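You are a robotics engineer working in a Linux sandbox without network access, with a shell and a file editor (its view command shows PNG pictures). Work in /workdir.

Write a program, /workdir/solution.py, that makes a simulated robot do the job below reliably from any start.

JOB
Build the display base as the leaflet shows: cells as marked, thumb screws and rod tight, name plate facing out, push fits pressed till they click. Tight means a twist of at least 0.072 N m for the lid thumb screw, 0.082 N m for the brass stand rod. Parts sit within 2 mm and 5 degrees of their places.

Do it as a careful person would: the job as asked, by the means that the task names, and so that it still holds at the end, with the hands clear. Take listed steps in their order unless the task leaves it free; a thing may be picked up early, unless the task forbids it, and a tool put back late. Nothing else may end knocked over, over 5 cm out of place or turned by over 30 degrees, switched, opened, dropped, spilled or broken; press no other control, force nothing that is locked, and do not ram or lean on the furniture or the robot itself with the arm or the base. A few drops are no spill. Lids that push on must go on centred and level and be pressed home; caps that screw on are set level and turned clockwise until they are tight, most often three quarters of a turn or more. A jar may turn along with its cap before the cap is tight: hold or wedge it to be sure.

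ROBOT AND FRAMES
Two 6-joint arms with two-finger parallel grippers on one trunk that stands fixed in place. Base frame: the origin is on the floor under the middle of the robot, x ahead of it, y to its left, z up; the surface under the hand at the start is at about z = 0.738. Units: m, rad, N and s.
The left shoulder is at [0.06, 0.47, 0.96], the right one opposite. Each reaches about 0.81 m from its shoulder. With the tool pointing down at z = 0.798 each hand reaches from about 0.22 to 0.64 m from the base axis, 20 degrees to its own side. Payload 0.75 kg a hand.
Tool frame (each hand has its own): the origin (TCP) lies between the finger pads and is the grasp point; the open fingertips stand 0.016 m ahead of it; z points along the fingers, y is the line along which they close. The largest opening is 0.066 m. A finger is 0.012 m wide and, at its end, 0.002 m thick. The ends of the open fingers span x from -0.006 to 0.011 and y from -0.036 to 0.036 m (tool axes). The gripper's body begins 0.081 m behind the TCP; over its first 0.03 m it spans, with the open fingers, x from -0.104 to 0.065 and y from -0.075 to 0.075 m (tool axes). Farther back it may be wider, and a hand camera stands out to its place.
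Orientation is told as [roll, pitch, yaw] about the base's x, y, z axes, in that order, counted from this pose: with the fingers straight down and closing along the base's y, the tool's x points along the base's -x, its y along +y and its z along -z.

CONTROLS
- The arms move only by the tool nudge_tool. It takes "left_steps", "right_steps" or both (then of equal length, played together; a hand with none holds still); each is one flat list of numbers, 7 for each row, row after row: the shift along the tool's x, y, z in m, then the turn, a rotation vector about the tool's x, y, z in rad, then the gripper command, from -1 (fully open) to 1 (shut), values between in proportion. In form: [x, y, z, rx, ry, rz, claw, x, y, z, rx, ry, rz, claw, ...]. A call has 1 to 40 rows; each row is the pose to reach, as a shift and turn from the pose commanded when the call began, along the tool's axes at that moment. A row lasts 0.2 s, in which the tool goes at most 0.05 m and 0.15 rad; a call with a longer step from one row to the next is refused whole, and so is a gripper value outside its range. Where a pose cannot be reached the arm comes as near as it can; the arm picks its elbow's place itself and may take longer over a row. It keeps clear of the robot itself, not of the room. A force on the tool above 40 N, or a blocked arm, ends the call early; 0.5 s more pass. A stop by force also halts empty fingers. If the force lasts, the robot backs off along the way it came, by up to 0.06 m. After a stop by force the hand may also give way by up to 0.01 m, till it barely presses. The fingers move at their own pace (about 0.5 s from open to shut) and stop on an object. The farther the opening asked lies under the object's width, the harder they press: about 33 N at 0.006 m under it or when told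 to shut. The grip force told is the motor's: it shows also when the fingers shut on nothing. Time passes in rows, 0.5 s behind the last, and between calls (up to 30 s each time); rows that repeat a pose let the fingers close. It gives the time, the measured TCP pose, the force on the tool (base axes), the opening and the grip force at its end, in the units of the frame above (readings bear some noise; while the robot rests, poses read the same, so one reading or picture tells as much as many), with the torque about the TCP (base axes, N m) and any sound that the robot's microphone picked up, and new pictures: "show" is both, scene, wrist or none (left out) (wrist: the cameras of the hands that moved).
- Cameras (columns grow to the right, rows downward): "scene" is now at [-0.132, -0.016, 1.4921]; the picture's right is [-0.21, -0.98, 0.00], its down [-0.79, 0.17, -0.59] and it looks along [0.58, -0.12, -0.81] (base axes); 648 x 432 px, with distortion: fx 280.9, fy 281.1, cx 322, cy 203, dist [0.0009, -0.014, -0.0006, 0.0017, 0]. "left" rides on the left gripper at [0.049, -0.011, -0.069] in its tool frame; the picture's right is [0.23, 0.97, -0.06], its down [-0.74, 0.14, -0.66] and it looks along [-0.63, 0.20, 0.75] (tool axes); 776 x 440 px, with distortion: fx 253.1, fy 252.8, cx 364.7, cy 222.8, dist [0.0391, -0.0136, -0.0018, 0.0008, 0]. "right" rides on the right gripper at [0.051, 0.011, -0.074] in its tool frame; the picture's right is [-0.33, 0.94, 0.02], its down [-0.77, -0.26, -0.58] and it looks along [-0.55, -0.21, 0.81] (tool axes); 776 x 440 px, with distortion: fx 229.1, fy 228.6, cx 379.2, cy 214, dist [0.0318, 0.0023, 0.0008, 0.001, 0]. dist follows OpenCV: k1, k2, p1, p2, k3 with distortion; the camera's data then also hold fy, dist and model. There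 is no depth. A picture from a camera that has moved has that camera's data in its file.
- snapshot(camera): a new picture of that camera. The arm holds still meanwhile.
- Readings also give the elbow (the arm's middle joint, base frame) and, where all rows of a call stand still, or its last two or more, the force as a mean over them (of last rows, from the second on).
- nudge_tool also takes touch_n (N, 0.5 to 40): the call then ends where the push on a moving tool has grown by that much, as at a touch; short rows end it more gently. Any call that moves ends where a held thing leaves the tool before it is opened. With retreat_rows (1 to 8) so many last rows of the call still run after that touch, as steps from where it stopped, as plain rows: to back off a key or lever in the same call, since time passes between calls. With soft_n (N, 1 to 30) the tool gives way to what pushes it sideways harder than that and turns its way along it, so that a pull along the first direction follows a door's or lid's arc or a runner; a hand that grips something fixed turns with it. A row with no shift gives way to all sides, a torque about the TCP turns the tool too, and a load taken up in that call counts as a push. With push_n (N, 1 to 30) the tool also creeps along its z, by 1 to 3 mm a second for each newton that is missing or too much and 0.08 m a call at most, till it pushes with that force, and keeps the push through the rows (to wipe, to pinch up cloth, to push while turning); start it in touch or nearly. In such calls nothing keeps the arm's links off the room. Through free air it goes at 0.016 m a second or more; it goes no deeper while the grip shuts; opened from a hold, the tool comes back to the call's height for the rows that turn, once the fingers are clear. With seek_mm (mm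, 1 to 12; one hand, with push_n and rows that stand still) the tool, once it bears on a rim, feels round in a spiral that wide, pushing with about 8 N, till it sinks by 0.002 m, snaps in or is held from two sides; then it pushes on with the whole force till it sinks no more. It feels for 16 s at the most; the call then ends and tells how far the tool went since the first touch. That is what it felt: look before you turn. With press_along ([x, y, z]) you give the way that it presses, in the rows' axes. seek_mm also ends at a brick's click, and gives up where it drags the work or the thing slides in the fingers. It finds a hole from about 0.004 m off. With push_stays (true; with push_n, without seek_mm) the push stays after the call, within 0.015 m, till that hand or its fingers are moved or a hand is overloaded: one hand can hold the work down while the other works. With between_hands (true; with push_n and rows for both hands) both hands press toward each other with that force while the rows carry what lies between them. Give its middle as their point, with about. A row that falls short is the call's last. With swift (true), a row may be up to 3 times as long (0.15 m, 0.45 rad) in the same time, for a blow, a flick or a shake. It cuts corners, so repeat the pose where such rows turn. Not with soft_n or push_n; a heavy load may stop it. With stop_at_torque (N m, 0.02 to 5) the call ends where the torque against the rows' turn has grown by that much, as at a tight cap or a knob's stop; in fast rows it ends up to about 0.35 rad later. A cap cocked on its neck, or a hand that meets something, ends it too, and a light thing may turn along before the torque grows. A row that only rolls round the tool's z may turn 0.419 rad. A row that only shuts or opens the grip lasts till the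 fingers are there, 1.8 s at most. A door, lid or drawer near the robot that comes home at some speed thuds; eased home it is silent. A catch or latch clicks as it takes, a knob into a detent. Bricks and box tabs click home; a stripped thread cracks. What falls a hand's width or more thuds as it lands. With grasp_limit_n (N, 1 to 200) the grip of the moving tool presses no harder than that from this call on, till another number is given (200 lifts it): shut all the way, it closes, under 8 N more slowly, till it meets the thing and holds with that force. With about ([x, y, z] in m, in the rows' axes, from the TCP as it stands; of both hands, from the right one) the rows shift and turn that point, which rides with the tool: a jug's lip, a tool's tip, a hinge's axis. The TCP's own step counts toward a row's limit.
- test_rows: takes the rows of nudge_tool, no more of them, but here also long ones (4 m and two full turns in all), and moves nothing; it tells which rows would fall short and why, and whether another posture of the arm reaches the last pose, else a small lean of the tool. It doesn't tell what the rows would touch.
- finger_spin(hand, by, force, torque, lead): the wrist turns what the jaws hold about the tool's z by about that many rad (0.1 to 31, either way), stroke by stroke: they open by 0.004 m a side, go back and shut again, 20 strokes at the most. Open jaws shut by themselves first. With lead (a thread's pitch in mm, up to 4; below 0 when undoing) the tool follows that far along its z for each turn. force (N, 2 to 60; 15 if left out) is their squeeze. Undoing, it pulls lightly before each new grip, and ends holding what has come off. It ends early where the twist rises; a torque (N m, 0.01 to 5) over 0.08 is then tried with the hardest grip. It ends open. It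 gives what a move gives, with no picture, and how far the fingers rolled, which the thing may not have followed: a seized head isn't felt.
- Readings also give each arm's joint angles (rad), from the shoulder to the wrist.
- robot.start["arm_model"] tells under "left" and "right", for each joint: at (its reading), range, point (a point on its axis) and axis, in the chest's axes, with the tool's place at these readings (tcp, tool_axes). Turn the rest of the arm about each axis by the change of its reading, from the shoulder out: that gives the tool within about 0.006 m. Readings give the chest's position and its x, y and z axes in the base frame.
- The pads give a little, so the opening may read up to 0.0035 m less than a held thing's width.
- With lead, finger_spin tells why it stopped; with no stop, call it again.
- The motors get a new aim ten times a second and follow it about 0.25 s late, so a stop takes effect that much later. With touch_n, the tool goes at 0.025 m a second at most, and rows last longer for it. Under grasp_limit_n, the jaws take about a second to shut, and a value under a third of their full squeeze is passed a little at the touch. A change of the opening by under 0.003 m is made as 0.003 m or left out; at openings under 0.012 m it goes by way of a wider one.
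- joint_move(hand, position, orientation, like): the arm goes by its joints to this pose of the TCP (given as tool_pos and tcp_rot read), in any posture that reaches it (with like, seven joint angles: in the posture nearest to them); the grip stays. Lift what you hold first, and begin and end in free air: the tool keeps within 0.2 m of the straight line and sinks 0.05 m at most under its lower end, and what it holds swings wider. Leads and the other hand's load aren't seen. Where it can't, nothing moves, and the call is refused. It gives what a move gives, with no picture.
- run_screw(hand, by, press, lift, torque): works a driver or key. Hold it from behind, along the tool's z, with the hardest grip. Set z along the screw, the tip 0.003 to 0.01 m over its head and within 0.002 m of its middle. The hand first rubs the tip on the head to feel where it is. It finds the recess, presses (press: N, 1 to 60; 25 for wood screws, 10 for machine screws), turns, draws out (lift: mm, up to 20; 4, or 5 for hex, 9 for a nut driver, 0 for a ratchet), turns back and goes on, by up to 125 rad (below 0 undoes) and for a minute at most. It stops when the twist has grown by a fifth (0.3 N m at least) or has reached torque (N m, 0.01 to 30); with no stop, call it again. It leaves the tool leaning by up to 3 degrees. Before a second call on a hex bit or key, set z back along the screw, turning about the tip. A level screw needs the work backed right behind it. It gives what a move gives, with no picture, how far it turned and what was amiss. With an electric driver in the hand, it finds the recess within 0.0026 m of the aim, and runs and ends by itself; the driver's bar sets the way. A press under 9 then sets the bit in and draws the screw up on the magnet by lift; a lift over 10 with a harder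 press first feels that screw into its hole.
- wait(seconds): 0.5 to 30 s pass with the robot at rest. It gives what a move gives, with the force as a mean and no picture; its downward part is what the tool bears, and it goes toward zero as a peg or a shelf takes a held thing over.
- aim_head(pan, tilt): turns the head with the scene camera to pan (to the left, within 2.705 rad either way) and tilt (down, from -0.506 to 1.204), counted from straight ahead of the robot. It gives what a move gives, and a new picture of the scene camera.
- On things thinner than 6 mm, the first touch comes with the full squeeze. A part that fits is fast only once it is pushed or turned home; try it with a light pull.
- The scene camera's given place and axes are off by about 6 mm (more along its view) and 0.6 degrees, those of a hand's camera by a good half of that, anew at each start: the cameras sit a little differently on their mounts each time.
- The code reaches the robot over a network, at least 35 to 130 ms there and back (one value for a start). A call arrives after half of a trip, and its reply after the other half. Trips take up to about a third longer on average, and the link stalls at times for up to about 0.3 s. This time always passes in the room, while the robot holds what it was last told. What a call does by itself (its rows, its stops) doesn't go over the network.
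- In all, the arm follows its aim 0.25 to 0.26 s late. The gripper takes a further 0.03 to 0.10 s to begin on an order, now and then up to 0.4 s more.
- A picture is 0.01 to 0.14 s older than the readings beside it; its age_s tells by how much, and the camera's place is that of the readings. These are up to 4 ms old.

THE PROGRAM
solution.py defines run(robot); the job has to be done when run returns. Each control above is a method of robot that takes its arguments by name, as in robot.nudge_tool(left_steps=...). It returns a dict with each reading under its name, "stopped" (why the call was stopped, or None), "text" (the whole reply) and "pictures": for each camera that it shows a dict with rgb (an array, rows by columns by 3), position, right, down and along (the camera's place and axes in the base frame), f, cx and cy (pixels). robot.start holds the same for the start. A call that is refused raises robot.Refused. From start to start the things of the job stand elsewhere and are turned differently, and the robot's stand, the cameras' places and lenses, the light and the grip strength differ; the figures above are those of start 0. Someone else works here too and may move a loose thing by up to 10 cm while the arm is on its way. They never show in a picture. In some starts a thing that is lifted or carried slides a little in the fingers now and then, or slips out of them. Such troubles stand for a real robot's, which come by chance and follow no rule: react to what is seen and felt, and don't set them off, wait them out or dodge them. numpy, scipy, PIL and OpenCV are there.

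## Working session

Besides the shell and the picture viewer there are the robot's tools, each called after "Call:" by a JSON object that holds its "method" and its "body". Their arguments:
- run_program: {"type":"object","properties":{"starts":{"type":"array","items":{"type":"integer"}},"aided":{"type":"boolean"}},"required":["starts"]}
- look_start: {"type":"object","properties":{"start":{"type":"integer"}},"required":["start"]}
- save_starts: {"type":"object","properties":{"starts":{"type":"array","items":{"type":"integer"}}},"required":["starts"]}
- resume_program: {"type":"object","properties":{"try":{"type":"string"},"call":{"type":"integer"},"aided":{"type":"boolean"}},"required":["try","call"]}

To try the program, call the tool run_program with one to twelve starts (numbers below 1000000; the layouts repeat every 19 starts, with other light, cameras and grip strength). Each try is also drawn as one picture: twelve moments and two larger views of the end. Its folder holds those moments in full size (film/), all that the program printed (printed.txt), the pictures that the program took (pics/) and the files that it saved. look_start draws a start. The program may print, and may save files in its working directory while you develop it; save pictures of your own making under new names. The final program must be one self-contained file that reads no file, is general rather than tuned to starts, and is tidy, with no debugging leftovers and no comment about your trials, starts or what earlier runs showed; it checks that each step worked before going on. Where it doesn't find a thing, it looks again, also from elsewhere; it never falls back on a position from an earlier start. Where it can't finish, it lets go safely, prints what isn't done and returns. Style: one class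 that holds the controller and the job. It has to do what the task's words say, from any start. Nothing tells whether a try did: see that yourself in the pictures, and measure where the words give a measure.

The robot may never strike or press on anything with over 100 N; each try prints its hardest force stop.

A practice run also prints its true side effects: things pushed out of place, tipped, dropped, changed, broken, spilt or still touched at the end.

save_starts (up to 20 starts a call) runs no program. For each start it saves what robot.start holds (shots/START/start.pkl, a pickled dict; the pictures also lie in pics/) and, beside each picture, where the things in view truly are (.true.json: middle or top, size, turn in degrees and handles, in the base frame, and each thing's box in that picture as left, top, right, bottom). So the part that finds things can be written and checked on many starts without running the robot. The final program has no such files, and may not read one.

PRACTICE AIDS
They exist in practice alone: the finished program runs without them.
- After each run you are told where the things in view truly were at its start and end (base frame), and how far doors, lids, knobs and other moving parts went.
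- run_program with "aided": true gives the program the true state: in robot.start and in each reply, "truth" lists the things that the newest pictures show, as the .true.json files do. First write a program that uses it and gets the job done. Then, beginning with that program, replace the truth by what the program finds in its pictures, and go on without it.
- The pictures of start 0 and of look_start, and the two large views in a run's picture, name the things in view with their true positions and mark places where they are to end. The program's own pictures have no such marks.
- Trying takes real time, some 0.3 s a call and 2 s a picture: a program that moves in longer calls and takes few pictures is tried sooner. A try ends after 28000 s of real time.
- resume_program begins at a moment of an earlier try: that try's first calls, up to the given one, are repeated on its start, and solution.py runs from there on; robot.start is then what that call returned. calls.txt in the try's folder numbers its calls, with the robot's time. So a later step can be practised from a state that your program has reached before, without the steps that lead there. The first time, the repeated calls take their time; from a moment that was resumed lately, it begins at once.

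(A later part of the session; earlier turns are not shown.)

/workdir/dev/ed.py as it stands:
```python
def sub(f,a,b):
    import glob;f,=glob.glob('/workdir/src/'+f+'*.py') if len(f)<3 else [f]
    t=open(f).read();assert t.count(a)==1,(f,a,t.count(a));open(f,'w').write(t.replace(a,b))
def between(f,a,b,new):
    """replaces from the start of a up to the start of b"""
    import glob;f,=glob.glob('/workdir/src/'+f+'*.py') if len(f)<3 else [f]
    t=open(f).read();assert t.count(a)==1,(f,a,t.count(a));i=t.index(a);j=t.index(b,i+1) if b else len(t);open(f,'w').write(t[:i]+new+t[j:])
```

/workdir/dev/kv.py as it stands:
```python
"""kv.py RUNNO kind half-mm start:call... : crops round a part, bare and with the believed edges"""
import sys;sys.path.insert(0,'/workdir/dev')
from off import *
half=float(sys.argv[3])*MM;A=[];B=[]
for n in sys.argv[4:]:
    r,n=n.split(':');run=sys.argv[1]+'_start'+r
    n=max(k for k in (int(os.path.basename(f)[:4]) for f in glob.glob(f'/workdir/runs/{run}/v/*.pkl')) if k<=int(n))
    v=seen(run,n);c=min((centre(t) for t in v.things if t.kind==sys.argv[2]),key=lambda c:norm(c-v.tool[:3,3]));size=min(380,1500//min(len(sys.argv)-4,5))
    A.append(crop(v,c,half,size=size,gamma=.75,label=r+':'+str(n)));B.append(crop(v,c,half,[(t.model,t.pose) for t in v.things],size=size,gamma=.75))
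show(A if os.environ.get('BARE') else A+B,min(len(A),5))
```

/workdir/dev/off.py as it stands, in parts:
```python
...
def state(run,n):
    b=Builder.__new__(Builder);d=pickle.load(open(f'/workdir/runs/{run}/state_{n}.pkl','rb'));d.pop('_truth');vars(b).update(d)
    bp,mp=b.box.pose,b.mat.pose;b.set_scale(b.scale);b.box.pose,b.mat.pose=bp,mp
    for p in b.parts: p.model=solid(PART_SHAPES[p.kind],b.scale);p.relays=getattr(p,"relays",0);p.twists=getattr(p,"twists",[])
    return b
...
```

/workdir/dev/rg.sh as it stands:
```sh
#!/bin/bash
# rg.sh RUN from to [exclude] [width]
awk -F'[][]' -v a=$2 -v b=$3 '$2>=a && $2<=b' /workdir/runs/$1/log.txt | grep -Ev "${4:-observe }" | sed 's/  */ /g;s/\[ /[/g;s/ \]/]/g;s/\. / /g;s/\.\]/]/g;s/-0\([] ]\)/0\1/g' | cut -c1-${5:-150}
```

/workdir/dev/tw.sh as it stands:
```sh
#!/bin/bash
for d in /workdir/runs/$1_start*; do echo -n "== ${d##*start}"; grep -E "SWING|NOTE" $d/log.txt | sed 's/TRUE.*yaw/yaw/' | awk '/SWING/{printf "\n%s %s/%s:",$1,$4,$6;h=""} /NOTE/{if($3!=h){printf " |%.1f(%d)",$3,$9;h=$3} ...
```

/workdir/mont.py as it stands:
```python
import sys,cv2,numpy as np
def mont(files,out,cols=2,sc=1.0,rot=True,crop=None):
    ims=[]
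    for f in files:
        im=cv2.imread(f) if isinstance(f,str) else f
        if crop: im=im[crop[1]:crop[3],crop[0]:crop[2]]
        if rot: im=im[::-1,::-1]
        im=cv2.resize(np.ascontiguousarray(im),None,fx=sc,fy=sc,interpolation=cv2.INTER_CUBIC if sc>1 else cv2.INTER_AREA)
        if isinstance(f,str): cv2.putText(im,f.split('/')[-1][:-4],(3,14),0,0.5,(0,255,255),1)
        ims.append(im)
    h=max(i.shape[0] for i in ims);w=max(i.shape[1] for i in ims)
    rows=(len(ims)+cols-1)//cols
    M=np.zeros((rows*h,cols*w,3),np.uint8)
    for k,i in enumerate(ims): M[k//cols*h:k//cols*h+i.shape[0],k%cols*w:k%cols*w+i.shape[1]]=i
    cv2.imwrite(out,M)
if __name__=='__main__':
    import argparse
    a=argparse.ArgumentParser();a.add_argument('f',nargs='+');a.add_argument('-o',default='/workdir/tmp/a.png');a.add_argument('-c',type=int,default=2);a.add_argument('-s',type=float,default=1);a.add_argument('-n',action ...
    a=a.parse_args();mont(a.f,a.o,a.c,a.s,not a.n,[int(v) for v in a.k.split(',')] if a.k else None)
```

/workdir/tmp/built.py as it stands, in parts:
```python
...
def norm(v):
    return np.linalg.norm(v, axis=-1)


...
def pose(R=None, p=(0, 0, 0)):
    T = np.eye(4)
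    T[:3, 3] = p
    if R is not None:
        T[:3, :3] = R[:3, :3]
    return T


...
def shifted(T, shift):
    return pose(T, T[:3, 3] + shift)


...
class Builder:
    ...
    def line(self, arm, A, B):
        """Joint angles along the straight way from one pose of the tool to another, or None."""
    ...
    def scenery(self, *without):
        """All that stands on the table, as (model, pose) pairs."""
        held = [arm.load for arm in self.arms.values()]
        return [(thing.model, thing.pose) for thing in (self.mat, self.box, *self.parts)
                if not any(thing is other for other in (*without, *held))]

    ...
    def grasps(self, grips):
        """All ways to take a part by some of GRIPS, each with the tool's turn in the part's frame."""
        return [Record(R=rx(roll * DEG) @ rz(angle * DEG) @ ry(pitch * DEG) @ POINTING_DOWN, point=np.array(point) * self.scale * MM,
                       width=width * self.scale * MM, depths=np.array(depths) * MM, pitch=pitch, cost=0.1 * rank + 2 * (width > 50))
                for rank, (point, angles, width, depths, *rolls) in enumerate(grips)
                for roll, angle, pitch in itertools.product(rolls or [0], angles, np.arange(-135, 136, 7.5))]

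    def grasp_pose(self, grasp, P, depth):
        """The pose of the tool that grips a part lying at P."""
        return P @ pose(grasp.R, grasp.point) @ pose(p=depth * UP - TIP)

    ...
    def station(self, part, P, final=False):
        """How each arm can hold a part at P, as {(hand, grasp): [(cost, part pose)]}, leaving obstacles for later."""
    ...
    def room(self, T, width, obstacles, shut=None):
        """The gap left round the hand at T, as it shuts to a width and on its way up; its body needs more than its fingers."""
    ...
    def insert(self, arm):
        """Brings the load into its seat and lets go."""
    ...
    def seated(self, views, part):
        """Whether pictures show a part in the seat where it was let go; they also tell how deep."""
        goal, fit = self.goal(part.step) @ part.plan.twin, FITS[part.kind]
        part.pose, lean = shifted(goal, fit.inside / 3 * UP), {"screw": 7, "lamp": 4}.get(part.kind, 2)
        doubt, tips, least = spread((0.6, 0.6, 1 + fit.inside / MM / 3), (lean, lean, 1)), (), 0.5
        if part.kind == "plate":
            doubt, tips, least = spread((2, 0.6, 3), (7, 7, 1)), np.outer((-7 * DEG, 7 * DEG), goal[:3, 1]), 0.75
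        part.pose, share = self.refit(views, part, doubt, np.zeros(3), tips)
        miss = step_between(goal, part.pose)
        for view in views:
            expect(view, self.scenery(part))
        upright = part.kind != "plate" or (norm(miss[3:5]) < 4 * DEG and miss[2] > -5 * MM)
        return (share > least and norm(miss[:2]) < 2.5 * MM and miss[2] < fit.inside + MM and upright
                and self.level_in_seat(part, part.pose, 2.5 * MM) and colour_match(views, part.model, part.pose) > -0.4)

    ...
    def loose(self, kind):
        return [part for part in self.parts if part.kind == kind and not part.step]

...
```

```bash
cd /workdir && cp -r src tmp/src_045 && PYTHONPATH=dev python - <<'E'
from ed import *
sub('q','''        upright = part.kind != "plate" or (norm(miss[3:5]) < 4 * DEG and miss[2] > -5 * MM)
''','''        upright = norm(miss[3:5]) < {"plate": 4, "screw": 11}.get(part.kind, 30) * DEG and miss[2] > -5 * MM
''')
E
bash dev/tw.sh 045; bash dev/rg.sh 045_start101 180 232 'follow|observe' | cut -c1-200; echo; bash dev/rg.sh 045_start105 740 800 'follow|observe' | cut -c1-200; grep -h 'SEARCH' runs/045_start10[15]/log.txt | cut -c1-420
```

```text
== 101
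[410] 340/0: |3.3(109) 9 |3.2(29) 5 0 7 |2.8(58) 7 2 6 |2.5(86) 3 1 3 |1.6(114) 3 6 8 |0.8(-156) 14 |0.8(-157) 7 22
[464] 340/0: |3.5(134) 0 2 3 |3.6(164) 3 4 5 |3.5(-169) 0 3 0 |3.0(-141) 3 2 0 |1.8(-105) 17 |1.2(-111) 13 |1.4(-112) 13 |1.5(-113) 10
[748] 335/0: |5.6(-120) 5 3 6 |5.5(-86) 7 5 0 |5.3(-53) -1 0 4 |4.9(-18) 5 5 1 |4.4(15) 4 2 3 |3.6(50) 1 6 5 |2.6(83) 6 9 |2.2(39) 12 |1.8(39) 9 |1.6(39) 5 8 |1.4(38) 9 |1.2(38) 5 7 7 |1.1(37) 14 |1.0(37) 12 |1.0(37) 9
[858] 335/0: |-0.9(28) 17
== 102
[339] 335/0: |5.0(-155) 1 3 1 |4.6(-121) 3 2 4 |3.7(-87) 5 6 7 |3.0(-53) 7 3 6 |2.4(-19) 4 3 0 |1.7(23) 15 |1.5(13) 26 |1.6(11) 24
[400] 130/-30: |4.7(115) 6 |4.4(-7) -2 |4.1(-129) -1 |3.9(109) 0 |3.5(-13) 0 |3.3(-137) -2 |3.0(101) 1 |2.7(-23) 0 |2.5(-145) 0 |2.2(91) -1 |2.1(-31) 1 |1.8(-155) 0 |1.7(83) 0 |1.2(-24) 15 |1.1(-32) 15 15 |1.1(-39) 17
[828] 165/-12: |5.3(-159) 7 |5.5(44) 3 |5.3(-113) 2 |5.2(89) 0 |4.8(-68) 4 |4.3(134) 2 |3.9(-23) 4 |3.4(-180) 4 |3.0(23) 4 |2.5(-134) 6 |2.2(68) 3 |1.7(-89) 3 |1.3(113) 3 |1.0(-44) 0 |0.6(-77) 13 |0.4(-78) 13 |0.4(-79) 12 |0.4(-80) 17
== 103
[302] 340/0: |3.6(67) 1 4 1 |3.1(97) 4 10 |2.6(-142) 0 0 13 |2.0(-112) 2 -1 -1 |1.3(-84) 3 6 12 |0.7(10) 18 |0.5(8) 16
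[357] 340/0: |3.8(166) 7 6 7 |3.5(-167) 4 2 7 |2.9(-139) 0 5 3 |2.4(-110) 3 5 5 |1.8(-82) 1 15 |1.3(109) 19 |1.3(108) 15
[607] 335/0: |6.7(37) 2 4 0 |6.3(71) 5 3 3 |6.0(103) 1 4 3 |5.5(138) 7 10 |5.0(-95) 1 4 1 |4.5(-62) 1 7 3 |4.0(-30) 2 2 3 |3.4(4) 3 5 10 |2.7(155) 11 |2.2(155) 7 6 16
== 104
[301] 340/0: |3.6(-168) -2 10 |3.1(-45) 3 0 7 |2.4(-16) 5 2 -2 |1.8(12) 2 2 17 |1.3(150) 22 |1.1(148) 16
[347] 340/0: |3.7(-161) 4 7 1 |3.3(-132) 10 |3.0(145) 1 8 4 |2.5(173) 4 6 3 |1.7(-157) 7 11 |1.5(156) 13 |1.5(155) 14 |1.3(154) 15
[572] 340/0: |5.5(162) 4 1 3 2 2 2 |3.8(-139) 0 5 6 |3.8(-111) 3 2 2 |3.5(-83) 0 2 5 |1.7(-53) 2 5 7 |1.6(-25) 3 5 11 |-0.1(128) 12 |-0.1(128) 12 |0.0(128) 16
== 105
[412] 335/0: |3.7(-155) 2 5 0 |3.0(-121) 4 5 0 |2.2(-87) 7 5 0 |1.4(-54) 1 12 |1.0(143) 19 |0.9(142) 16 |1.0(140) 13
[467] 340/0: |4.0(169) 2 2 1 |3.7(-163) 1 7 5 |3.3(-134) 4 3 3 |3.0(-104) 3 12 |2.5(112) 16 |2.3(111) 18
[682] 340/0: |5.3(141) 3 0 4 |4.9(169) 3 3 4 |4.2(-164) 0 1 3 |3.4(-134) 2 1 2 |2.7(-105) 4 1 4 |1.8(-77) 3 2 2 |0.9(-49) -1 11 |0.3(-80) 11 |-0.0(-80) 12 |-0.2(-81) 12 |-0.3(-81) 11
== 106
[364] 335/0: |4.2(-96) 0 8 1 |4.0(-61) 11 |4.0(-138) 5 0 9 |3.4(-103) 1 0 6 |2.3(-69) 9 |2.1(-147) 6 -3 7 |1.6(-113) 10 |1.2(170) 5 15 19
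[431] 165/-12:
[500] 165/-12:
[513] 165/-12:
[527] 165/-12:
[539] 165/-12:
[553] 165/-12:
[567] 165/-12:
[827] 340/0: |5.2(-35) 3 5 3 |5.1(-8) 2 0 4 |4.7(20) 0 7 3 |4.3(50) 6 5 5 |2.5(78) 2 6 5 |2.2(105) 0 0 2 |1.6(137) 5 12 |1.4(104) 18 |1.1(104) 20
== 107
[330] 340/0: |3.4(-132) 2 4 0 |2.9(-102) 2 0 3 |2.1(-73) 4 2 5 |1.6(-45) 1 2 18 |1.0(86) 19 |0.7(84) 14
[375] 140/-22: |3.3(-21) 0 |3.1(-153) 1 |2.8(74) 8 |2.5(-57) 2 |2.3(172) 0 |2.0(40) 2 |1.6(-93) 0 |1.4(135) 2 |0.9(2) 9 |0.8(-120) 10 |0.6(-129) 13 |0.4(-132) 18
[615] 335/0: |6.9(-59) 7 4 3 |6.7(-26) 7 4 3 |6.3(8) 4 4 5 |5.5(42) 4 0 1 |4.6(76) 2 3 3 |4.1(111) 3 6 6 |2.8(145) 3 1 1 |2.3(178) 3 4 13 |1.6(-28) 14 |1.1(-28) 9 |0.9(-28) 13
== 108
[321] 335/0: |4.2(176) 7 1 2 |3.6(-149) 1 5 3 |3.1(-116) 3 6 7 |2.5(-81) 0 5 3 |1.7(-6) 13 |1.5(-9) 14 |1.5(-11) 16
[370] 335/0: |3.4(115) 7 5 3 |3.2(148) 3 5 5 |2.5(-178) 2 1 4 |1.7(-144) 0 4 6 |0.8(-64) 22 |0.7(-66) 12 |0.7(-67) 15
[570] 150/-12: |4.2(108) 0 |3.9(-32) 1 |3.6(-173) 1 |3.6(41) 4 |3.2(-100) 2 |3.0(119) 4 |2.6(-25) 2 |2.1(-166) 0 |1.9(53) 3 |1.6(-89) 3 |1.3(128) 0 |1.1(-11) 3 |0.8(-154) 0 |0.4(-167) 7 |0.1(-168) 7 |0.0(-169) 7 |-0.0(-170) 8 |-0.1(-170) 8 |-0.2(-171) 6 |-0.1(-171) 7 |-0.1(-172) 8 |-0.0(-172) 8
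[181] fit board 0.95 311 [-0.3 0.5 0 0.1 0.6 -0.4] crop 27
[186] fit board 0.89 655 [0.3 -0.3 -0.4 -0.5 -0.3 -0.1] crop 28
[187] grip 0.0 -> 15.6 30.0
[189] held board 0.93 475 [0 -0.2 -0.7 0.4 0.8 -0.4] crop 29
[191] held board 0.72 477 [0 0.1 -0.2 0 0.3 0.1] crop 30
[193] held board 0.67 479 [0.2 0.1 0 0.1 -0.7 0.1] crop 31
[193] held board 0.67 314 [0.2 0 -0.1 -0.5 -0.3 -0.3] crop 32
[196] >> above [-0.7 1 10.8 0.6 -0.1 -0.1] w 15.6 F [0.3 1.4 -1.1] 
[198] >> lowered [-0.9 0.2 0.6 0.3 -0.1 0.1] w 15.6 F [-8.9 -5.9 11.2] 
[199] >> press_home 6 [-0.8 0.4 0.3 0.1 -0.2 0.3] w 15.6 F [-8.8 -5 15.9] 
[200] >> press_home 9 [-0.4 0.3 -0.3 -0.1 0.2 0.3] w 15.6 F [-6.3 -3.9 17.3] 
[201] >> press_home 12 [-0.3 0.4 -0.3 0.1 0.2 0.5] w 15.6 F [-4.5 -4.5 20] 
[202] >> press_home 15 [-0.1 0.4 -0.3 0 0.1 0.4] w 15.6 F [-2.7 -2.6 21.4] 
[203] TEXT heard: snap
[203] >> press_home 18 [-0.1 0.3 -1 -0.1 0.3 0.6] w 15.6 F [-4.9 -3.8 29.9] FAST
[204] >> press 1 [-0.8 -0.2 -1.1 0 0.5 0.8] w 15.6 F [0.9 3.2 -1.3] FAST
[204] ENTERED True [-0.8 -0.2 -1.1 0 0.5 0.8] TRUE [38 0 28] yaw -90.0 tilt 0 box [0.456, -0.188] -90.0
[205] grip 21.5 -> 21.7 0.2
[206] ===== 4 flasher t 684 sim 439
[206] ROUTE flasher False cpu 4
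[206] SETBACK no flasher is found that a hand can take fetch<place<build
[207] >> press 0 [42.2 -11.8 54.1] w 21.5 F [-0.1 0.8 -1.1]
[208] grip 27.5 -> 27.6 0.0
[217] SEARCH 3 [('flasher', -287, 53, 5)]
[217] ===== 4 flasher t 710 sim 475
[217] PICK flasher left cost 3.75 False [0 0 4.6] 0.5 tilt [-45, -45] at [-287.3 52.5 0.5]
[219] fit flasher 0.94 94 [0.6 -0.7 0 0.7 0.3 0.2] crop 33
[223] fit flasher 0.95 208 [0.7 -0.7 0.9 0.2 0.2 0] crop 34
[224] grip 0.0 -> 23.2 29.4
[226] held flasher 0.85 149 [-0.2 -0.1 0.1 0.1 -0.1 -0.5] crop 35
[228] held flasher 0.94 151 [0 0 0 -0.3 0 0] crop 36
[232] >> press 0 [-121.1 -118.1 4.6] w 23.2 F [-0.3 -1.2 0.5]

[741] grip 0.0 -> 10.0 27.0
[742] >> twist 2 [3.6 -3.8 115.3] w 10.3 F [-7.3 -5.7 2.6]
[742] NOTE 0.32 0.113 tip z 115.3 TRUE [0 0 84] yaw -80.0 tilt 0 box [0.471, -0.142] -88.0
[743] >> press 0 [3.6 -3.9 115.2] w 10.3 F [-3.5 -2.1 0.1]
[745] fit rod 0.88 163 [0 -0.1 -0.3 0.1 0.1 0] crop 142
[746] grip 0.0 -> 10.0 27.2
[747] >> twist 2 [3.4 -3.8 116] w 10.3 F [-3.9 -1.5 -0.3]
[747] NOTE -0.01 0.121 tip z 116.0 TRUE [0 0 84] yaw -80.0 tilt 0 box [0.471, -0.142] -88.0
[748] >> press 0 [3.3 -3.9 115.9] w 10.3 F [-3.7 -3.4 0]
[750] fit rod 0.86 162 [0 0 -0.2 0 0.1 0] crop 143
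[751] grip 0.0 -> 10.0 27.4
[752] >> twist 2 [4.4 -2.5 115.9] w 10.3 F [-6.2 -5 3.1]
[752] NOTE -0.16 0.115 tip z 115.9 TRUE [0 0 84] yaw -81.0 tilt 0 box [0.471, -0.142] -88.0
[753] >> press 0 [4.5 -2.7 115.9] w 10.3 F [-3.3 -2.8 -0.8]
[755] fit rod 0.83 159 [0 0 -0.2 0 0.1 0] crop 144
[756] grip 0.0 -> 10.0 27.3
[757] >> twist 2 [4.7 -2.5 116] w 10.3 F [-7.6 -6.3 2.3]
[757] NOTE -0.32 0.114 tip z 116.0 TRUE [0 0 84] yaw -81.0 tilt 0 box [0.471, -0.142] -88.0
[758] >> press 0 [4.7 -2.7 116.1] w 10.3 F [-6.2 -5.7 -1]
[761] ===== 13 mount t 2321 sim 1628
[761] PICK mount right cost 0.84 True [0 0 16.4] 6.0 tilt [-29, -30] at [-52 149.9 -8]
[763] fit mount 0.19 172 [-13.5 0.2 0.3 -2.1 -0.5 -0.7] crop 145
[763] MOVED mount [-31 6.4 -1.5 0.8 0.2 -128.5]
[763] REPLAN
[763] ROUTE mount False cpu 13
[763] SETBACK no mount is found that a hand can take fetch<place<build
[764] >> press 0 [-55.5 152.4 50.5] w 55.1 F [3.4 2.4 0.3]
[765] grip 61.1 -> 61.3 0.1
[772] SEARCH 3 [('mount', -82, 155, 3)]
[772] ===== 13 mount t 2369 sim 1673
[772] ROUTE mount False cpu 15
[772] SETBACK no mount is found that a hand can take fetch<place<build
[773] >> press 0 [-24.2 114 118.8] w 65.9 F [-0.1 0.4 -0.6]
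[774] grip 71.9 -> 65.9 0.0
[782] SEARCH 3 [('mount', -83, 156, 4)]
[782] ===== 13 mount t 2411 sim 1711
[782] PICK mount right cost 1.95 True [0 0 16.4] 6.0 tilt [-44, -45] at [-82.6 155.3 -8.7]
[784] fit mount 0.83 168 [-0.5 -0.1 0.1 0.7 0.2 -0.1] crop 146
[790] fit mount 0.73 391 [1 -0.6 1 0.6 -0.2 0] crop 147
[791] grip 0.0 -> 28.1 27.1
[793] held mount 0.49 250 [0 0.1 0.2 0.5 -0.5 -0.4] crop 148
[793] held mount 0.49 209 [-0.3 0 0.7 0.5 -0.4 -0.5] crop 149
[795] held mount 0.71 250 [0.1 0 0 0 0.6 0] crop 150
[797] held mount 0.72 250 [0.1 0.1 0 -0.2 0.6 0.2] crop 151
[799] >> above [0.2 0 12.5 0 -0.5 0] w 28.1 F [-0.3 -0.6 -1.3] 
[800] >> lowered [-0.3 1.9 8.6 0.3 0.4 -0.5] w 28.1 F [0 -0.2 6.8] 
[36] SEARCH 16 [('lid', 207, 30, 8), ('board', -372, -101, 15), ('mount', -53, 105, 12), ('rod', -319, 46, 64), ('cell', -281, -7, 7), ('cell', -191, -152, 5), ('cell', -406, -17, -2), ('flasher', -287, 53, 5), ('cap', 161, -106, 8), ('lamp', 192, -73, 10), ('lamp', -271, -106, 9), ('screw', 299, -99, 7), ('screw', 249, -155, 7), ('plate', 226, -123, 11)]
[217] SEARCH 3 [('flasher', -287, 53, 5)]
[41] SEARCH 18 [('lid', 220, -3, 9), ('board', -214, 37, 15), ('mount', -53, 148, 4), ('rod', -323, 47, 65), ('cell', -367, -59, 6), ('cell', -354, -115, 7), ('cell', -209, -48, 7), ('flasher', -272, 50, 5), ('cap', -300, -2, 8), ('lamp', 346, -102, 10), ('lamp', 133, -138, 10), ('screw', 336, 10, 7), ('screw', 228, -148, 7), ('plate', 236, -121, 11)]
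[134] SEARCH 3 [('cell', -108, -109, 6)]
[772] SEARCH 3 [('mount', -82, 155, 3)]
[782] SEARCH 3 [('mount', -83, 156, 4)]
```

```bash
cd /workdir && grep -n 'upright = ' src/q_seat.py && cat src/o_plan.py
```

```text
183:        upright = norm(miss[3:5]) < {"plate": 4, "screw": 11}.get(part.kind, 30) * DEG and miss[2] > -5 * MM
    # ------------------------------------------------------------ choosing grasps

    def grasps(self, grips):
        """All ways to take a part by some of GRIPS, each with the tool's turn in the part's frame."""
        return [Record(R=rx(roll * DEG) @ rz(angle * DEG) @ ry(pitch * DEG) @ POINTING_DOWN, point=np.array(point) * self.scale * MM,
                       width=width * self.scale * MM, depths=np.array(depths) * MM, pitch=pitch, cost=0.1 * rank + 2 * (width > 50))
                for rank, (point, angles, width, depths, *rolls) in enumerate(grips)
                for roll, angle, pitch in itertools.product(rolls or [0], angles, np.arange(-135, 136, 7.5))]

    def grasp_pose(self, grasp, P, depth):
        """The pose of the tool that grips a part lying at P."""
        return P @ pose(grasp.R, grasp.point) @ pose(p=depth * UP - TIP)

    def strain(self, q, T):
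        """How awkward a posture is."""
        tilt = math.acos(np.clip(-T[2, 2], -1, 1))
        return (tilt ** 2 + 0.3 * tilt + 3 * max(0.75 - q[2], 0) + 12 * max(0.63 - q[2], 0) + 3 * max(0.5 - q[4], 0)
                + 2 * max(abs(q[5]) - 2.7, 0) + 0.02 * abs(q[5]))

    def station(self, part, P, final=False):
        """How each arm can hold a part at P, as {(hand, grasp): [(cost, part pose)]}, leaving obstacles for later."""
        fold, ways = SYMMETRY[part.kind], {}
        poses = [P @ pose(rz(2 * math.pi * k / fold)) for k in range(fold)]
        grasps = self.grasps(GRIPS[part.kind] + ([] if final else SPARE_GRIPS.get(part.kind, [])))
        low, high, blind = BLIND_PITCHES.get(part.kind, (0, 0, 0))
        for (number, grasp), S in itertools.product(enumerate(grasps), poses):
            _, slant, rise = S[2, :3] @ grasp.R
            if rise < 0.05 and abs(slant) < 0.55:
                T = self.grasp_pose(grasp, S, grasp.depths[0])
                for arm in self.arms.values():
                    q = self.joints(arm, T)
                    if q is not None and q[2] > 0.5 and abs(q[5]) < 2.95:
                        cost = (self.strain(q, T) + 4 * slant ** 2) * (1 if final else 0.6)
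                        ways.setdefault((arm.hand, number), []).append((cost + final * blind * (low < grasp.pitch < high), S))
        tippy = [(other.model, other.pose) for other in self.loose("plate") + self.loose("rod")
                 if other is not part and abs(other.pose[2, 2]) > 0.7]
        return Record(grasps=grasps, margin=(2.5 if final else 4) * MM, obstacles=self.scenery(part) + self.furniture, tippy=tippy,
                      ways={key: sorted(way, key=lambda option: option[0]) for key, way in ways.items()}, checked={})

    def clear_way(self, station, key, grasp, depth):
        """The cheapest way of a station for one arm and grasp in which the hand has room: (cost, part pose, opening) or None."""
        if (key, depth) not in station.checked:
            arm, best = self.arms[key[0]], None
            for (cost, S), (margin, extra) in itertools.product(station.ways[key], ((station.margin, 0), (1.75 * MM, 0.6))):
                T, opening = self.grasp_pose(grasp, S, depth), max(grasp.width + 2 * margin, 0 if extra else 13 * MM)
                room = 0 if best and cost + extra >= best[0] else self.room(T, opening, station.obstacles, grasp.width)
                if room > 0.3 * MM:
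                    berth = min(gap_between(hand_at(shifted(T, rise * UP), opening), station.tippy, 7 * MM) for rise in (0, 0.012))
                    cost += extra + 0.35 * max(2 - room / MM, 0) + 0.05 * (7 - berth / MM) ** 2
                    if (not best or cost < best[0]) and self.line(arm, T, shifted(T, 0.055 * UP)):
                        best = (cost, S, opening)
            station.checked[key, depth] = best
        return station.checked[key, depth]

    def room(self, T, width, obstacles, shut=None):
        """The gap left round the hand at T, as it shuts to a width and on its way up; its body needs more than its fingers."""
        gap = 3 * MM
        for rise, opening in ((0, width), (0.012, width), (0.035, width), *([(0, shut)] if shut else [])):
            *fingers, body = hand_at(shifted(T, rise * UP), opening)
            gap = min(gap_between([body], obstacles, gap + 4 * MM) - 4 * MM, gap_between(fingers, obstacles, gap))
            if gap < 0:
                break
        return gap

    def link(self, part, start, end):
        """The best single grasp that takes a part from one station to another, or None."""
        grasps, own, best = start.grasps, [(part.model, np.eye(4))], None
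        keys = sorted((start.ways[key][0][0] + end.ways[key][0][0] + grasps[key[1]].cost, key)
                      for key in start.ways if key in end.ways)
        for least, key in keys:
            grasp = grasps[key[1]]
            for rank, depth in enumerate(grasp.depths):
                if best and least + 0.15 * rank + 0.05 >= best.cost:
                    break
                *fingers, body = hand_at(self.grasp_pose(grasp, np.eye(4), depth), grasp.width + 8 * MM)
                if gap_between(fingers, own, MM) < 0.6 * MM or gap_between([body], own, 5 * MM) < 4 * MM:
                    continue
                pick = self.clear_way(start, key, grasp, depth)
                place = pick and self.clear_way(end, key, grasp, depth)
                if place and (not best or pick[0] + place[0] + grasp.cost + 0.15 * rank < best.cost):
                    best = Record(cost=pick[0] + place[0] + grasp.cost + 0.15 * rank, arm=self.arms[key[0]], grasp=grasp,
                                  depth=depth, start=pick[1], end=place[1], opening=pick[2], release=place[2])
        return best

    def free_spots(self, part):
        """Places on the mat with room to put a part down, those within easy reach of both arms first."""
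        shoulders = np.array([apply(inv(self.kit), SHOULDER[hand])[:2] for hand in HANDS])
        size = norm(part.model.high - part.model.low) / 2
        x, y = np.meshgrid(np.arange(-0.36, 0.37, 0.015), np.arange(-0.135, 0.1, 0.015))
        spots = np.c_[x.ravel(), y.ravel(), np.full(x.size, MM)]
        room = np.minimum(0.4 * self.scale - abs(spots[:, 0]), 0.15 * self.scale - abs(spots[:, 1] + 0.02)) + 0.01
        spots = apply(self.mat.pose, spots)
        for model, T in self.scenery(part):
            points = apply(T, model.frame)
            points = points[points[:, 2] > MM, :2][::2]
            room = np.minimum(room, norm(spots[:, None, :2] - points).min(1, initial=1))
        cost = norm(spots[:, None, :2] - shoulders).max(1) + 4 * np.maximum(size + 0.03 - room, 0)
        chosen = []
        for spot in spots[np.argsort(cost)][room[np.argsort(cost)] > size + 0.005]:
            if len(chosen) < 5 and all(norm(spot - other) > 0.06 for other in chosen):
                chosen.append(spot * (1, 1, 0))
        return chosen

    def stand_poses(self, part):
        return [self.goal(STANDS[part.kind]) @ pose(rz(yaw)) for yaw in (0, math.pi)] if part.kind in STANDS else []

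    def route(self, part, goal):
        """The next carry toward a goal: straight there, or else to a spot from which one or two more carries will do."""
        start, end = self.station(part, part.pose), self.station(part, goal, final=True)
        routes, stops = [[self.link(part, start, end)]], []

        def cost(links):
            return sum(link.cost for link in links) + (0.7 + part.relays) * (len(links) - 1) if all(links) else math.inf

        spots = [spot for spot in self.free_spots(part) if part.relays < 2 or norm(spot - part.pose[:3, 3]) > 0.04]
        groups = [[shifted(rest, spot) for rest in rest_poses(part.kind, part.model, face, 8)] for face in RESTS[part.kind] for spot in spots]
        if part.kind == "plate":
            groups[:len(spots)] = [self.stand_poses(part)]
        for group in groups:
            if min(map(cost, routes)) < (math.inf if stops else 1.7):
                break
            for P in group:
                stop = self.station(part, P)
                stop.there = self.link(part, start, stop)
                stops.append(stop)
                routes.append([stop.there, stop.there and self.link(part, stop, end)])
        for first, second in itertools.product(sorted(stops, key=lambda stop: cost([stop.there])), stops):
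            if first.there and not any(map(all, routes)) and (last := self.link(part, second, end)):
                routes.append([first.there, self.link(part, first, second), last])
        best = min(routes, key=cost)
        if all(best):
            best[0].cost, best[0].final = cost(best), len(best) == 1
            return best[0]
        return None
```

```bash
cd /workdir && export OMP_NUM_THREADS=1 OPENBLAS_NUM_THREADS=1 && python dev/kv.py 045 mount 60 105:763 105:784 105:790 105:793; cat dev/off.py; ls runs/045_start105/state*
```

```text
"""offline helpers"""
import sys;sys.path.insert(0,'/workdir/dev');sys.path.insert(0,'/workdir')
from mock import *
from mont import mont
m=module()
globals().update({k:v for k,v in vars(m).items() if k[0]!='_'})
U=np.array([1e3,1e3,1e3,57.3,57.3,57.3])
def crop(v,c,half,things=(),others=(),size=300,gamma=1,label='',upright=True):
    """crop round the world point c, half in m"""
    u=project(v,c);h=half*v.f[0]/apply(inv(v.pose),c)[2];k=size/(2*h)
    d=unit(project(v,c+1e-3*UP)-u) if upright else np.array([0,1.])
    R=np.array([[-d[1],d[0]],[-d[0],-d[1]]])
    A=np.c_[k*R,size/2-k*R@u]
    im=cv2.warpAffine(v.rgb[...,::-1].astype(np.float32),A,(size,size),flags=cv2.INTER_CUBIC)
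    im=(255*(im.clip(0,255)/255)**gamma).astype(np.uint8)
    if things:
        for p in visible_edges(v,things,others,max(1.2,6/k)).pixel@A[:,:2].T+A[:,2]: cv2.circle(im,tuple(int(round(x*8)) for x in p),5,(0,255,0),-1,cv2.LINE_AA,3)
    cv2.putText(im,label,(3,13),0,.45,(0,255,255),1)
    return im
def show(ims,cols=4): mont(ims,'/workdir/tmp/a.png',cols,rot=False)
def centre(p): return apply(p.pose,(p.model.low+p.model.high)/2)
def near(V,c,n): return sorted([v for v in V if at_pixels(v.valid,project(v,c)) and cast(v.cover,v.pose[:3,3],unit(c-v.pose[:3,3])[None])[3][0]<0],key=lambda v:norm(v.pose[:3,3]-c))[:n]
def gt(st):
    b,V,P,s=layout(m,st)
    for p,(k,T) in zip(P,pickle.load(open('/workdir/tmp/gt.pkl','rb'))[0][st]): p.pose=T;p.relays=0
    return b,V,P
def state(run,n):
    b=Builder.__new__(Builder);d=pickle.load(open(f'/workdir/runs/{run}/state_{n}.pkl','rb'));d.pop('_truth');vars(b).update(d)
    bp,mp=b.box.pose,b.mat.pose;b.set_scale(b.scale);b.box.pose,b.mat.pose=bp,mp
    for p in b.parts: p.model=solid(PART_SHAPES[p.kind],b.scale);p.relays=getattr(p,"relays",0);p.twists=getattr(p,"twists",[])
    return b
def seen(run,n):
    """a saved picture with the things as they were believed"""
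    d=pickle.load(open(f'/workdir/runs/{run}/v/{n:04d}.pkl','rb'));v=Record(**d['view']);v.rgb=cv2.imread(f'/workdir/runs/{run}/v/{n:04d}.jpg')[...,::-1].astype(np.float32);v.log=np.log(v.rgb+12)
    v.valid=np.unpackbits(v.valid)[:v.rgb[...,0].size].reshape(v.rgb.shape[:2]).astype(bool);v.cover=fingers_at(v.tool,v.width);v.n=n
    v.things=[Record(kind=k,pose=T,held=h,placed=pl,model=solid({'mat':mat_shapes,'box':box_shapes}.get(k,lambda:PART_SHAPES[k])(),d['scale'])) for k,T,h,pl in d['things']];return v
def searched(run,n):
    b=state(run,f's{n}');V=pickle.load(open(f'/workdir/runs/{run}/views_{n}.pkl','rb'))
    for v in V: v.rgb=v.rgb.astype(np.float32);v.log=np.log(v.rgb+12);v.arm=b.arms[v.arm]
    return b,V
runs/045_start105/state_134.pkl
runs/045_start105/state_143.pkl
runs/045_start105/state_165.pkl
runs/045_start105/state_193.pkl
runs/045_start105/state_220.pkl
runs/045_start105/state_247.pkl
runs/045_start105/state_263.pkl
runs/045_start105/state_292.pkl
runs/045_start105/state_308.pkl
runs/045_start105/state_320.pkl
runs/045_start105/state_338.pkl
runs/045_start105/state_346.pkl
runs/045_start105/state_364.pkl
runs/045_start105/state_394.pkl
runs/045_start105/state_41.pkl
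runs/045_start105/state_412.pkl
runs/045_start105/state_467.pkl
runs/045_start105/state_513.pkl
runs/045_start105/state_522.pkl
runs/045_start105/state_535.pkl
runs/045_start105/state_543.pkl
runs/045_start105/state_573.pkl
runs/045_start105/state_602.pkl
runs/045_start105/state_619.pkl
runs/045_start105/state_631.pkl
runs/045_start105/state_654.pkl
runs/045_start105/state_665.pkl
runs/045_start105/state_682.pkl
runs/045_start105/state_69.pkl
runs/045_start105/state_761.pkl
runs/045_start105/state_772.pkl
runs/045_start105/state_782.pkl
runs/045_start105/state_793.pkl
runs/045_start105/state_809.pkl
runs/045_start105/state_97.pkl
runs/045_start105/state_r763.pkl
runs/045_start105/state_r772.pkl
runs/045_start105/state_s134.pkl
runs/045_start105/state_s41.pkl
runs/045_start105/state_s772.pkl
runs/045_start105/state_s782.pkl
```

View /workdir/tmp/a.png

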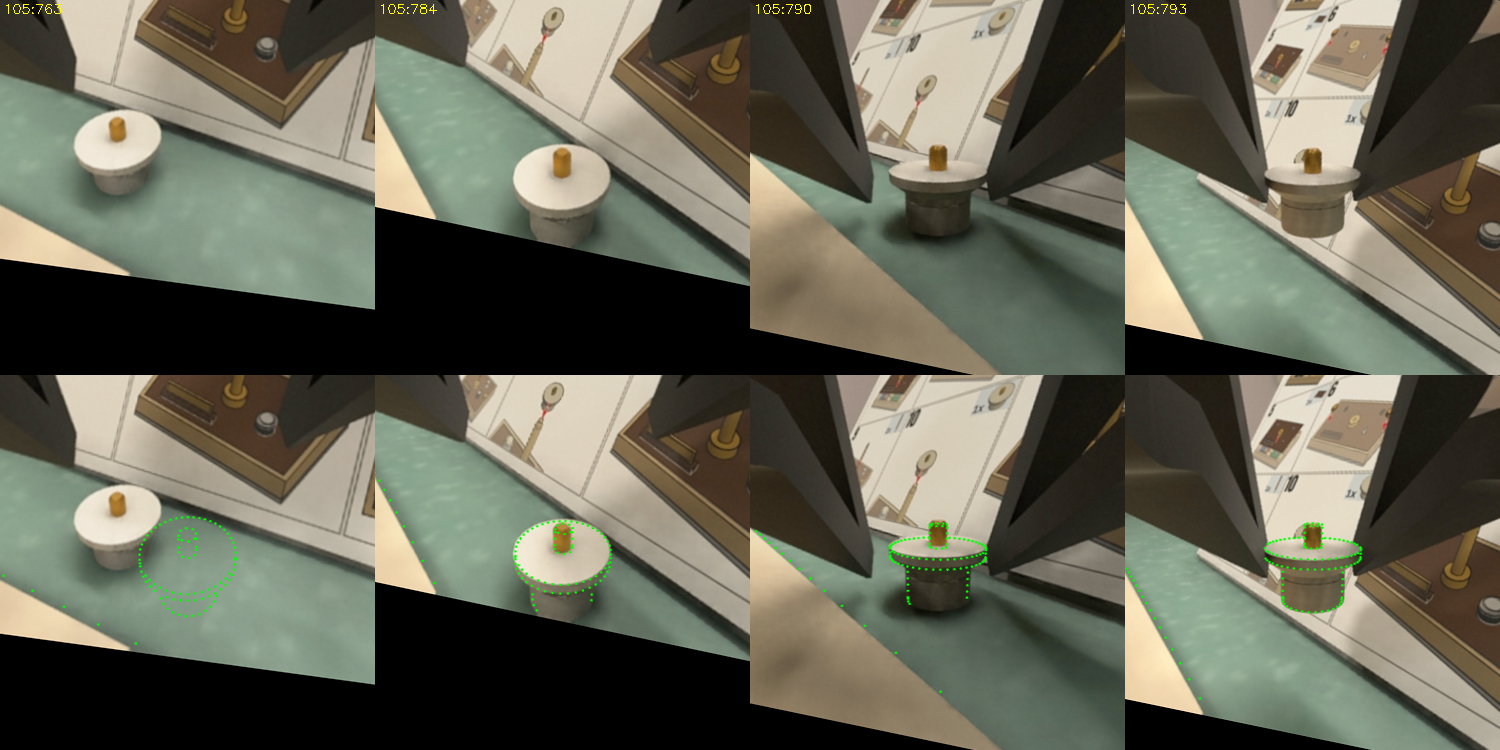

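```bash
cd /workdir && export OMP_NUM_THREADS=1 OPENBLAS_NUM_THREADS=1 && grep -n -A32 '^def find_leaflet' src/e_find.py; grep -n -B1 -A12 '^def hand_at\|^HAND_BODY\|^def fingers_at' src/*.py | cut -c1-190; cat > tmp/nr.py <<'E'
import sys;sys.path.insert(0,'/workdir/dev')
from off import *
for run,n,kind in (('045_start105','r763','mount'),('045_start105','r772','mount'),('045_start101','r206','flasher')):
    b=state(run,n);p=b.loose(kind)[0]
    st=b.station(p,p.pose)
    print(run,n,kind,(p.pose[:3,3]*1e3).round(1),p.pose[2,:3].round(2),len(st.ways))
    print([( (mo.low*1e3).round(),(mo.high*1e3).round(),(T[:3,3]*1e3).round(),T[:3,:3].round(2).tolist()) for mo,T in b.furniture])
    rows=[]
    for key,way in st.ways.items():
        g=st.grasps[key[1]]
        for c,S in way:
            for d in g.depths:
                T=b.grasp_pose(g,S,d)
                rows.append((round(b.room(T,g.width+3.5*MM,st.obstacles,g.width)*1e3,1),round(b.room(T,g.width+3.5*MM,b.scenery(p),g.width)*1e3,1),key[0],g.pitch,round(g.width*1e3),round(d*1e3,1),round(c,2),bool(b.line(b.arms[key[0]],T,shifted(T,.055*UP))),T[2,:3].round(2).tolist()))
    rows.sort(key=lambda r:-r[0])
    for r in rows[:10]: print('  ',*r)
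E
python tmp/nr.py
```

```text
40:def find_leaflet(view):
41-    """The leaflet that leans back behind the mat, as a list of obstacles."""
42-    places, _, rgb = plan_view(view, (-0.4, 0.36), (-0.1, 0.42), TABLE_LEVEL * MM, 4 * MM)
43-    red = rgb[..., 0]
44-    bright = (red > 0.7 * np.median(red[places[..., 1] < 0.1])) & (places[..., 1] > 0.145)
45-    bright = ndimage.binary_opening(ndimage.binary_closing(bright, np.ones((1, 25))), np.ones((2, 15)))
46-    if not bright.any():
47-        return []
48-    low, high = places[bright].min(0), places[bright].max(0)
49-    board = solid([block("white", (low[0] / MM - 20, high[0] / MM + 20), (0, 60), (0, 330))], 1)
50-    return [(board, pose(rx(-33 * DEG), (0, low[1], low[2])))]
51-
52-
53-def ground(things, places):
54-    """The height of the things' top under each place."""
55-    sky = np.array([0, 0, 8.0])
56-    rays = unit(places.reshape(-1, 3) - sky)
57-    depth = cast(things, sky, rays)[0]
58-    return np.maximum(sky[2] + depth * rays[:, 2], TABLE_LEVEL * MM).reshape(places.shape[:-1])
59-
60-
61-def expect(view, things):
62-    """Notes in a view which stuff each pixel would show with only these things there, and how it would look."""
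63-    rows, columns = view.valid.shape
64-    view.grid = np.stack(np.meshgrid(np.arange(0.0, columns, 2), np.arange(0.0, rows, 2)), -1)
65-    hits = cast([*things, *view.cover], view.pose[:3, 3], rays_through(view, view.grid.reshape(-1, 2)))
66-    view.depth, view.stuff = (a.reshape(view.grid.shape[:2]) for a in hits[:2])
67-    view.depth[ndimage.binary_dilation(view.stuff == STUFF["finger"], iterations=5) | ~view.valid[::2, ::2]] = 0
68-    view.tints = TINTS.astype(np.float32)
69-    for name, affected in (("mat", slice(None)), ("table", STUFF["table"])):
70-        sample = view.log[::2, ::2][(view.stuff == STUFF[name]) & (view.depth > 0) & (view.depth < 0.45)]
71-        if len(sample) > 200:
72-            view.tints[affected] += np.median(sample, 0) - view.tints[STUFF[name]]
src/c_models.py-23-FINGERS = {side: solid(finger_shapes(side), 1) for side in (-1, 1)}
src/c_models.py:24:HAND_BODY = solid([block("finger", (-24, 24), (-75, 75), (-100, -73)), block("finger", (38, 70), (-40, 40), (-100, -64)),
src/c_models.py-25-                   block("finger", (-104, 45), (-30, 30), (-140, -92)), block("finger", (-35, 35), (-35, 35), (-230, -100))], 1)
src/c_models.py-26-TIP = np.array([3.8, 0, 16.2]) * MM
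src/c_models.py-27-
src/c_models.py-28-
src/c_models.py:29:def fingers_at(T, width):
src/c_models.py-30-    return [(model, T @ pose(p=(0, side * width / 2, 0))) for side, model in FINGERS.items()]
src/c_models.py-31-
src/c_models.py-32-
src/c_models.py:33:def hand_at(T, width):
src/c_models.py-34-    """All of a hand that can touch; the pads stand a millimetre beyond the fingers that are seen."""
src/c_models.py-35-    return fingers_at(T @ pose(p=MM * UP), width) + [(HAND_BODY, T)]
src/c_models.py-36-
src/c_models.py-37-
src/c_models.py-38-def slotted(stuff, x, y, length, width, zs):
src/c_models.py-39-    """A block with a slot for the name plate."""
src/c_models.py-40-    return [block("black", span(x, 63), span(y, 3.8), paint(zs[1])),
src/c_models.py-41-            *(block(stuff, span(x, length), (y + k * 1.9, y + k * width / 2), zs) for k in (-1, 1)),
src/c_models.py-42-            *(block(stuff, (x + k * 31.5, x + k * length / 2), span(y, 3.8), zs) for k in (-1, 1))]
src/c_models.py-43-
src/c_models.py-44-
src/c_models.py-45-def box_shapes():
045_start105 r763 mount [-83.3 156.2  -9.5] [-0.   -0.01  1.  ] 30
[(array([-372.,    0.,    0.]), array([172.,  60., 330.]), array([  0., 184.,  -9.]), [[1.0, 0.0, 0.0], [0.0, 0.84, 0.54], [0.0, -0.54, 0.84]])]
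   -0.4 -0.4 right -45.0 5 3.0 0.52 True [-0.71, 0.01, -0.71]
   -0.4 -0.4 right -45.0 5 1.5 0.52 True [-0.71, 0.01, -0.71]
   -1.6 -1.6 right -37.5 5 1.5 0.46 True [-0.61, 0.01, -0.79]
   -1.8 -1.8 right -37.5 5 1.5 0.49 True [-0.61, 0.01, -0.8]
   -2.4 -2.4 right -45.0 30 6.0 0.52 True [-0.71, 0.01, -0.71]
   -2.4 -2.4 right -45.0 30 3.5 0.52 True [-0.71, 0.01, -0.71]
   -2.6 -2.6 right -37.5 5 3.0 0.46 True [-0.61, 0.01, -0.79]
   -2.6 -2.6 right -37.5 5 3.0 0.49 True [-0.61, 0.01, -0.8]
   -4.3 -4.3 right -52.5 30 3.5 0.77 True [-0.79, 0.01, -0.61]
   -4.7 -4.7 right -37.5 30 6.0 0.52 True [-0.61, 0.01, -0.79]
045_start105 r772 mount [-82.3 155.3  -9.3] [ 0.01 -0.    1.  ] 31
[(array([-372.,    0.,    0.]), array([172.,  60., 330.]), array([  0., 184.,  -9.]), [[1.0, 0.0, 0.0], [0.0, 0.84, 0.54], [0.0, -0.54, 0.84]])]
   1.7 1.7 right -45.0 5 3.0 0.51 True [-0.7, -0.0, -0.71]
   1.7 1.7 right -45.0 5 1.5 0.51 True [-0.7, -0.0, -0.71]
   0.2 0.2 right -45.0 30 6.0 0.51 True [-0.7, -0.0, -0.71]
   0.2 0.2 right -45.0 30 3.5 0.51 True [-0.7, -0.0, -0.71]
   -1.2 -1.2 right -37.5 5 1.5 0.47 True [-0.6, -0.01, -0.8]
   -1.6 -1.6 right -37.5 5 1.5 0.46 True [-0.6, -0.01, -0.8]
   -2.3 -2.3 right -37.5 5 3.0 0.46 True [-0.6, -0.01, -0.8]
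   -2.4 -2.4 right -37.5 5 3.0 0.47 True [-0.6, -0.01, -0.8]
   -3.1 -3.1 right -45.0 19 4.0 0.51 True [-0.7, -0.0, -0.71]
   -3.4 -3.4 right -45.0 19 2.0 0.51 True [-0.7, -0.0, -0.71]
045_start101 r206 flasher [-287.1   54.9    0. ] [ 0.01 -0.01  1.  ] 164
[(array([-288.,    0.,    0.]), array([264.,  60., 330.]), array([  0., 164.,  -9.]), [[1.0, 0.0, 0.0], [0.0, 0.84, 0.54], [0.0, -0.54, 0.84]])]
   -0.1 -0.1 left -45.0 24 0.5 0.52 True [-0.7, -0.01, -0.72]
   -0.6 -0.6 left -45.0 24 2.0 0.52 True [-0.7, -0.01, -0.72]
   -0.7 -0.7 left -37.5 24 0.5 0.38 True [-0.6, -0.01, -0.8]
   -0.7 -0.7 left 45.0 24 0.5 0.51 True [0.7, 0.01, -0.72]
   -1.3 -1.3 left -45.0 24 3.5 0.52 True [-0.7, -0.01, -0.72]
   -1.3 -1.3 left -37.5 24 2.0 0.38 True [-0.6, -0.01, -0.8]
   -1.5 -1.5 left 45.0 24 2.0 0.51 True [0.7, 0.01, -0.72]
   -1.6 -1.6 left -30.0 24 0.5 0.27 True [-0.49, -0.01, -0.87]
   -1.8 -1.8 left -37.5 24 3.5 0.38 True [-0.6, -0.01, -0.8]
   -2.1 -2.1 left -30.0 24 2.0 0.27 True [-0.49, -0.01, -0.87]
```

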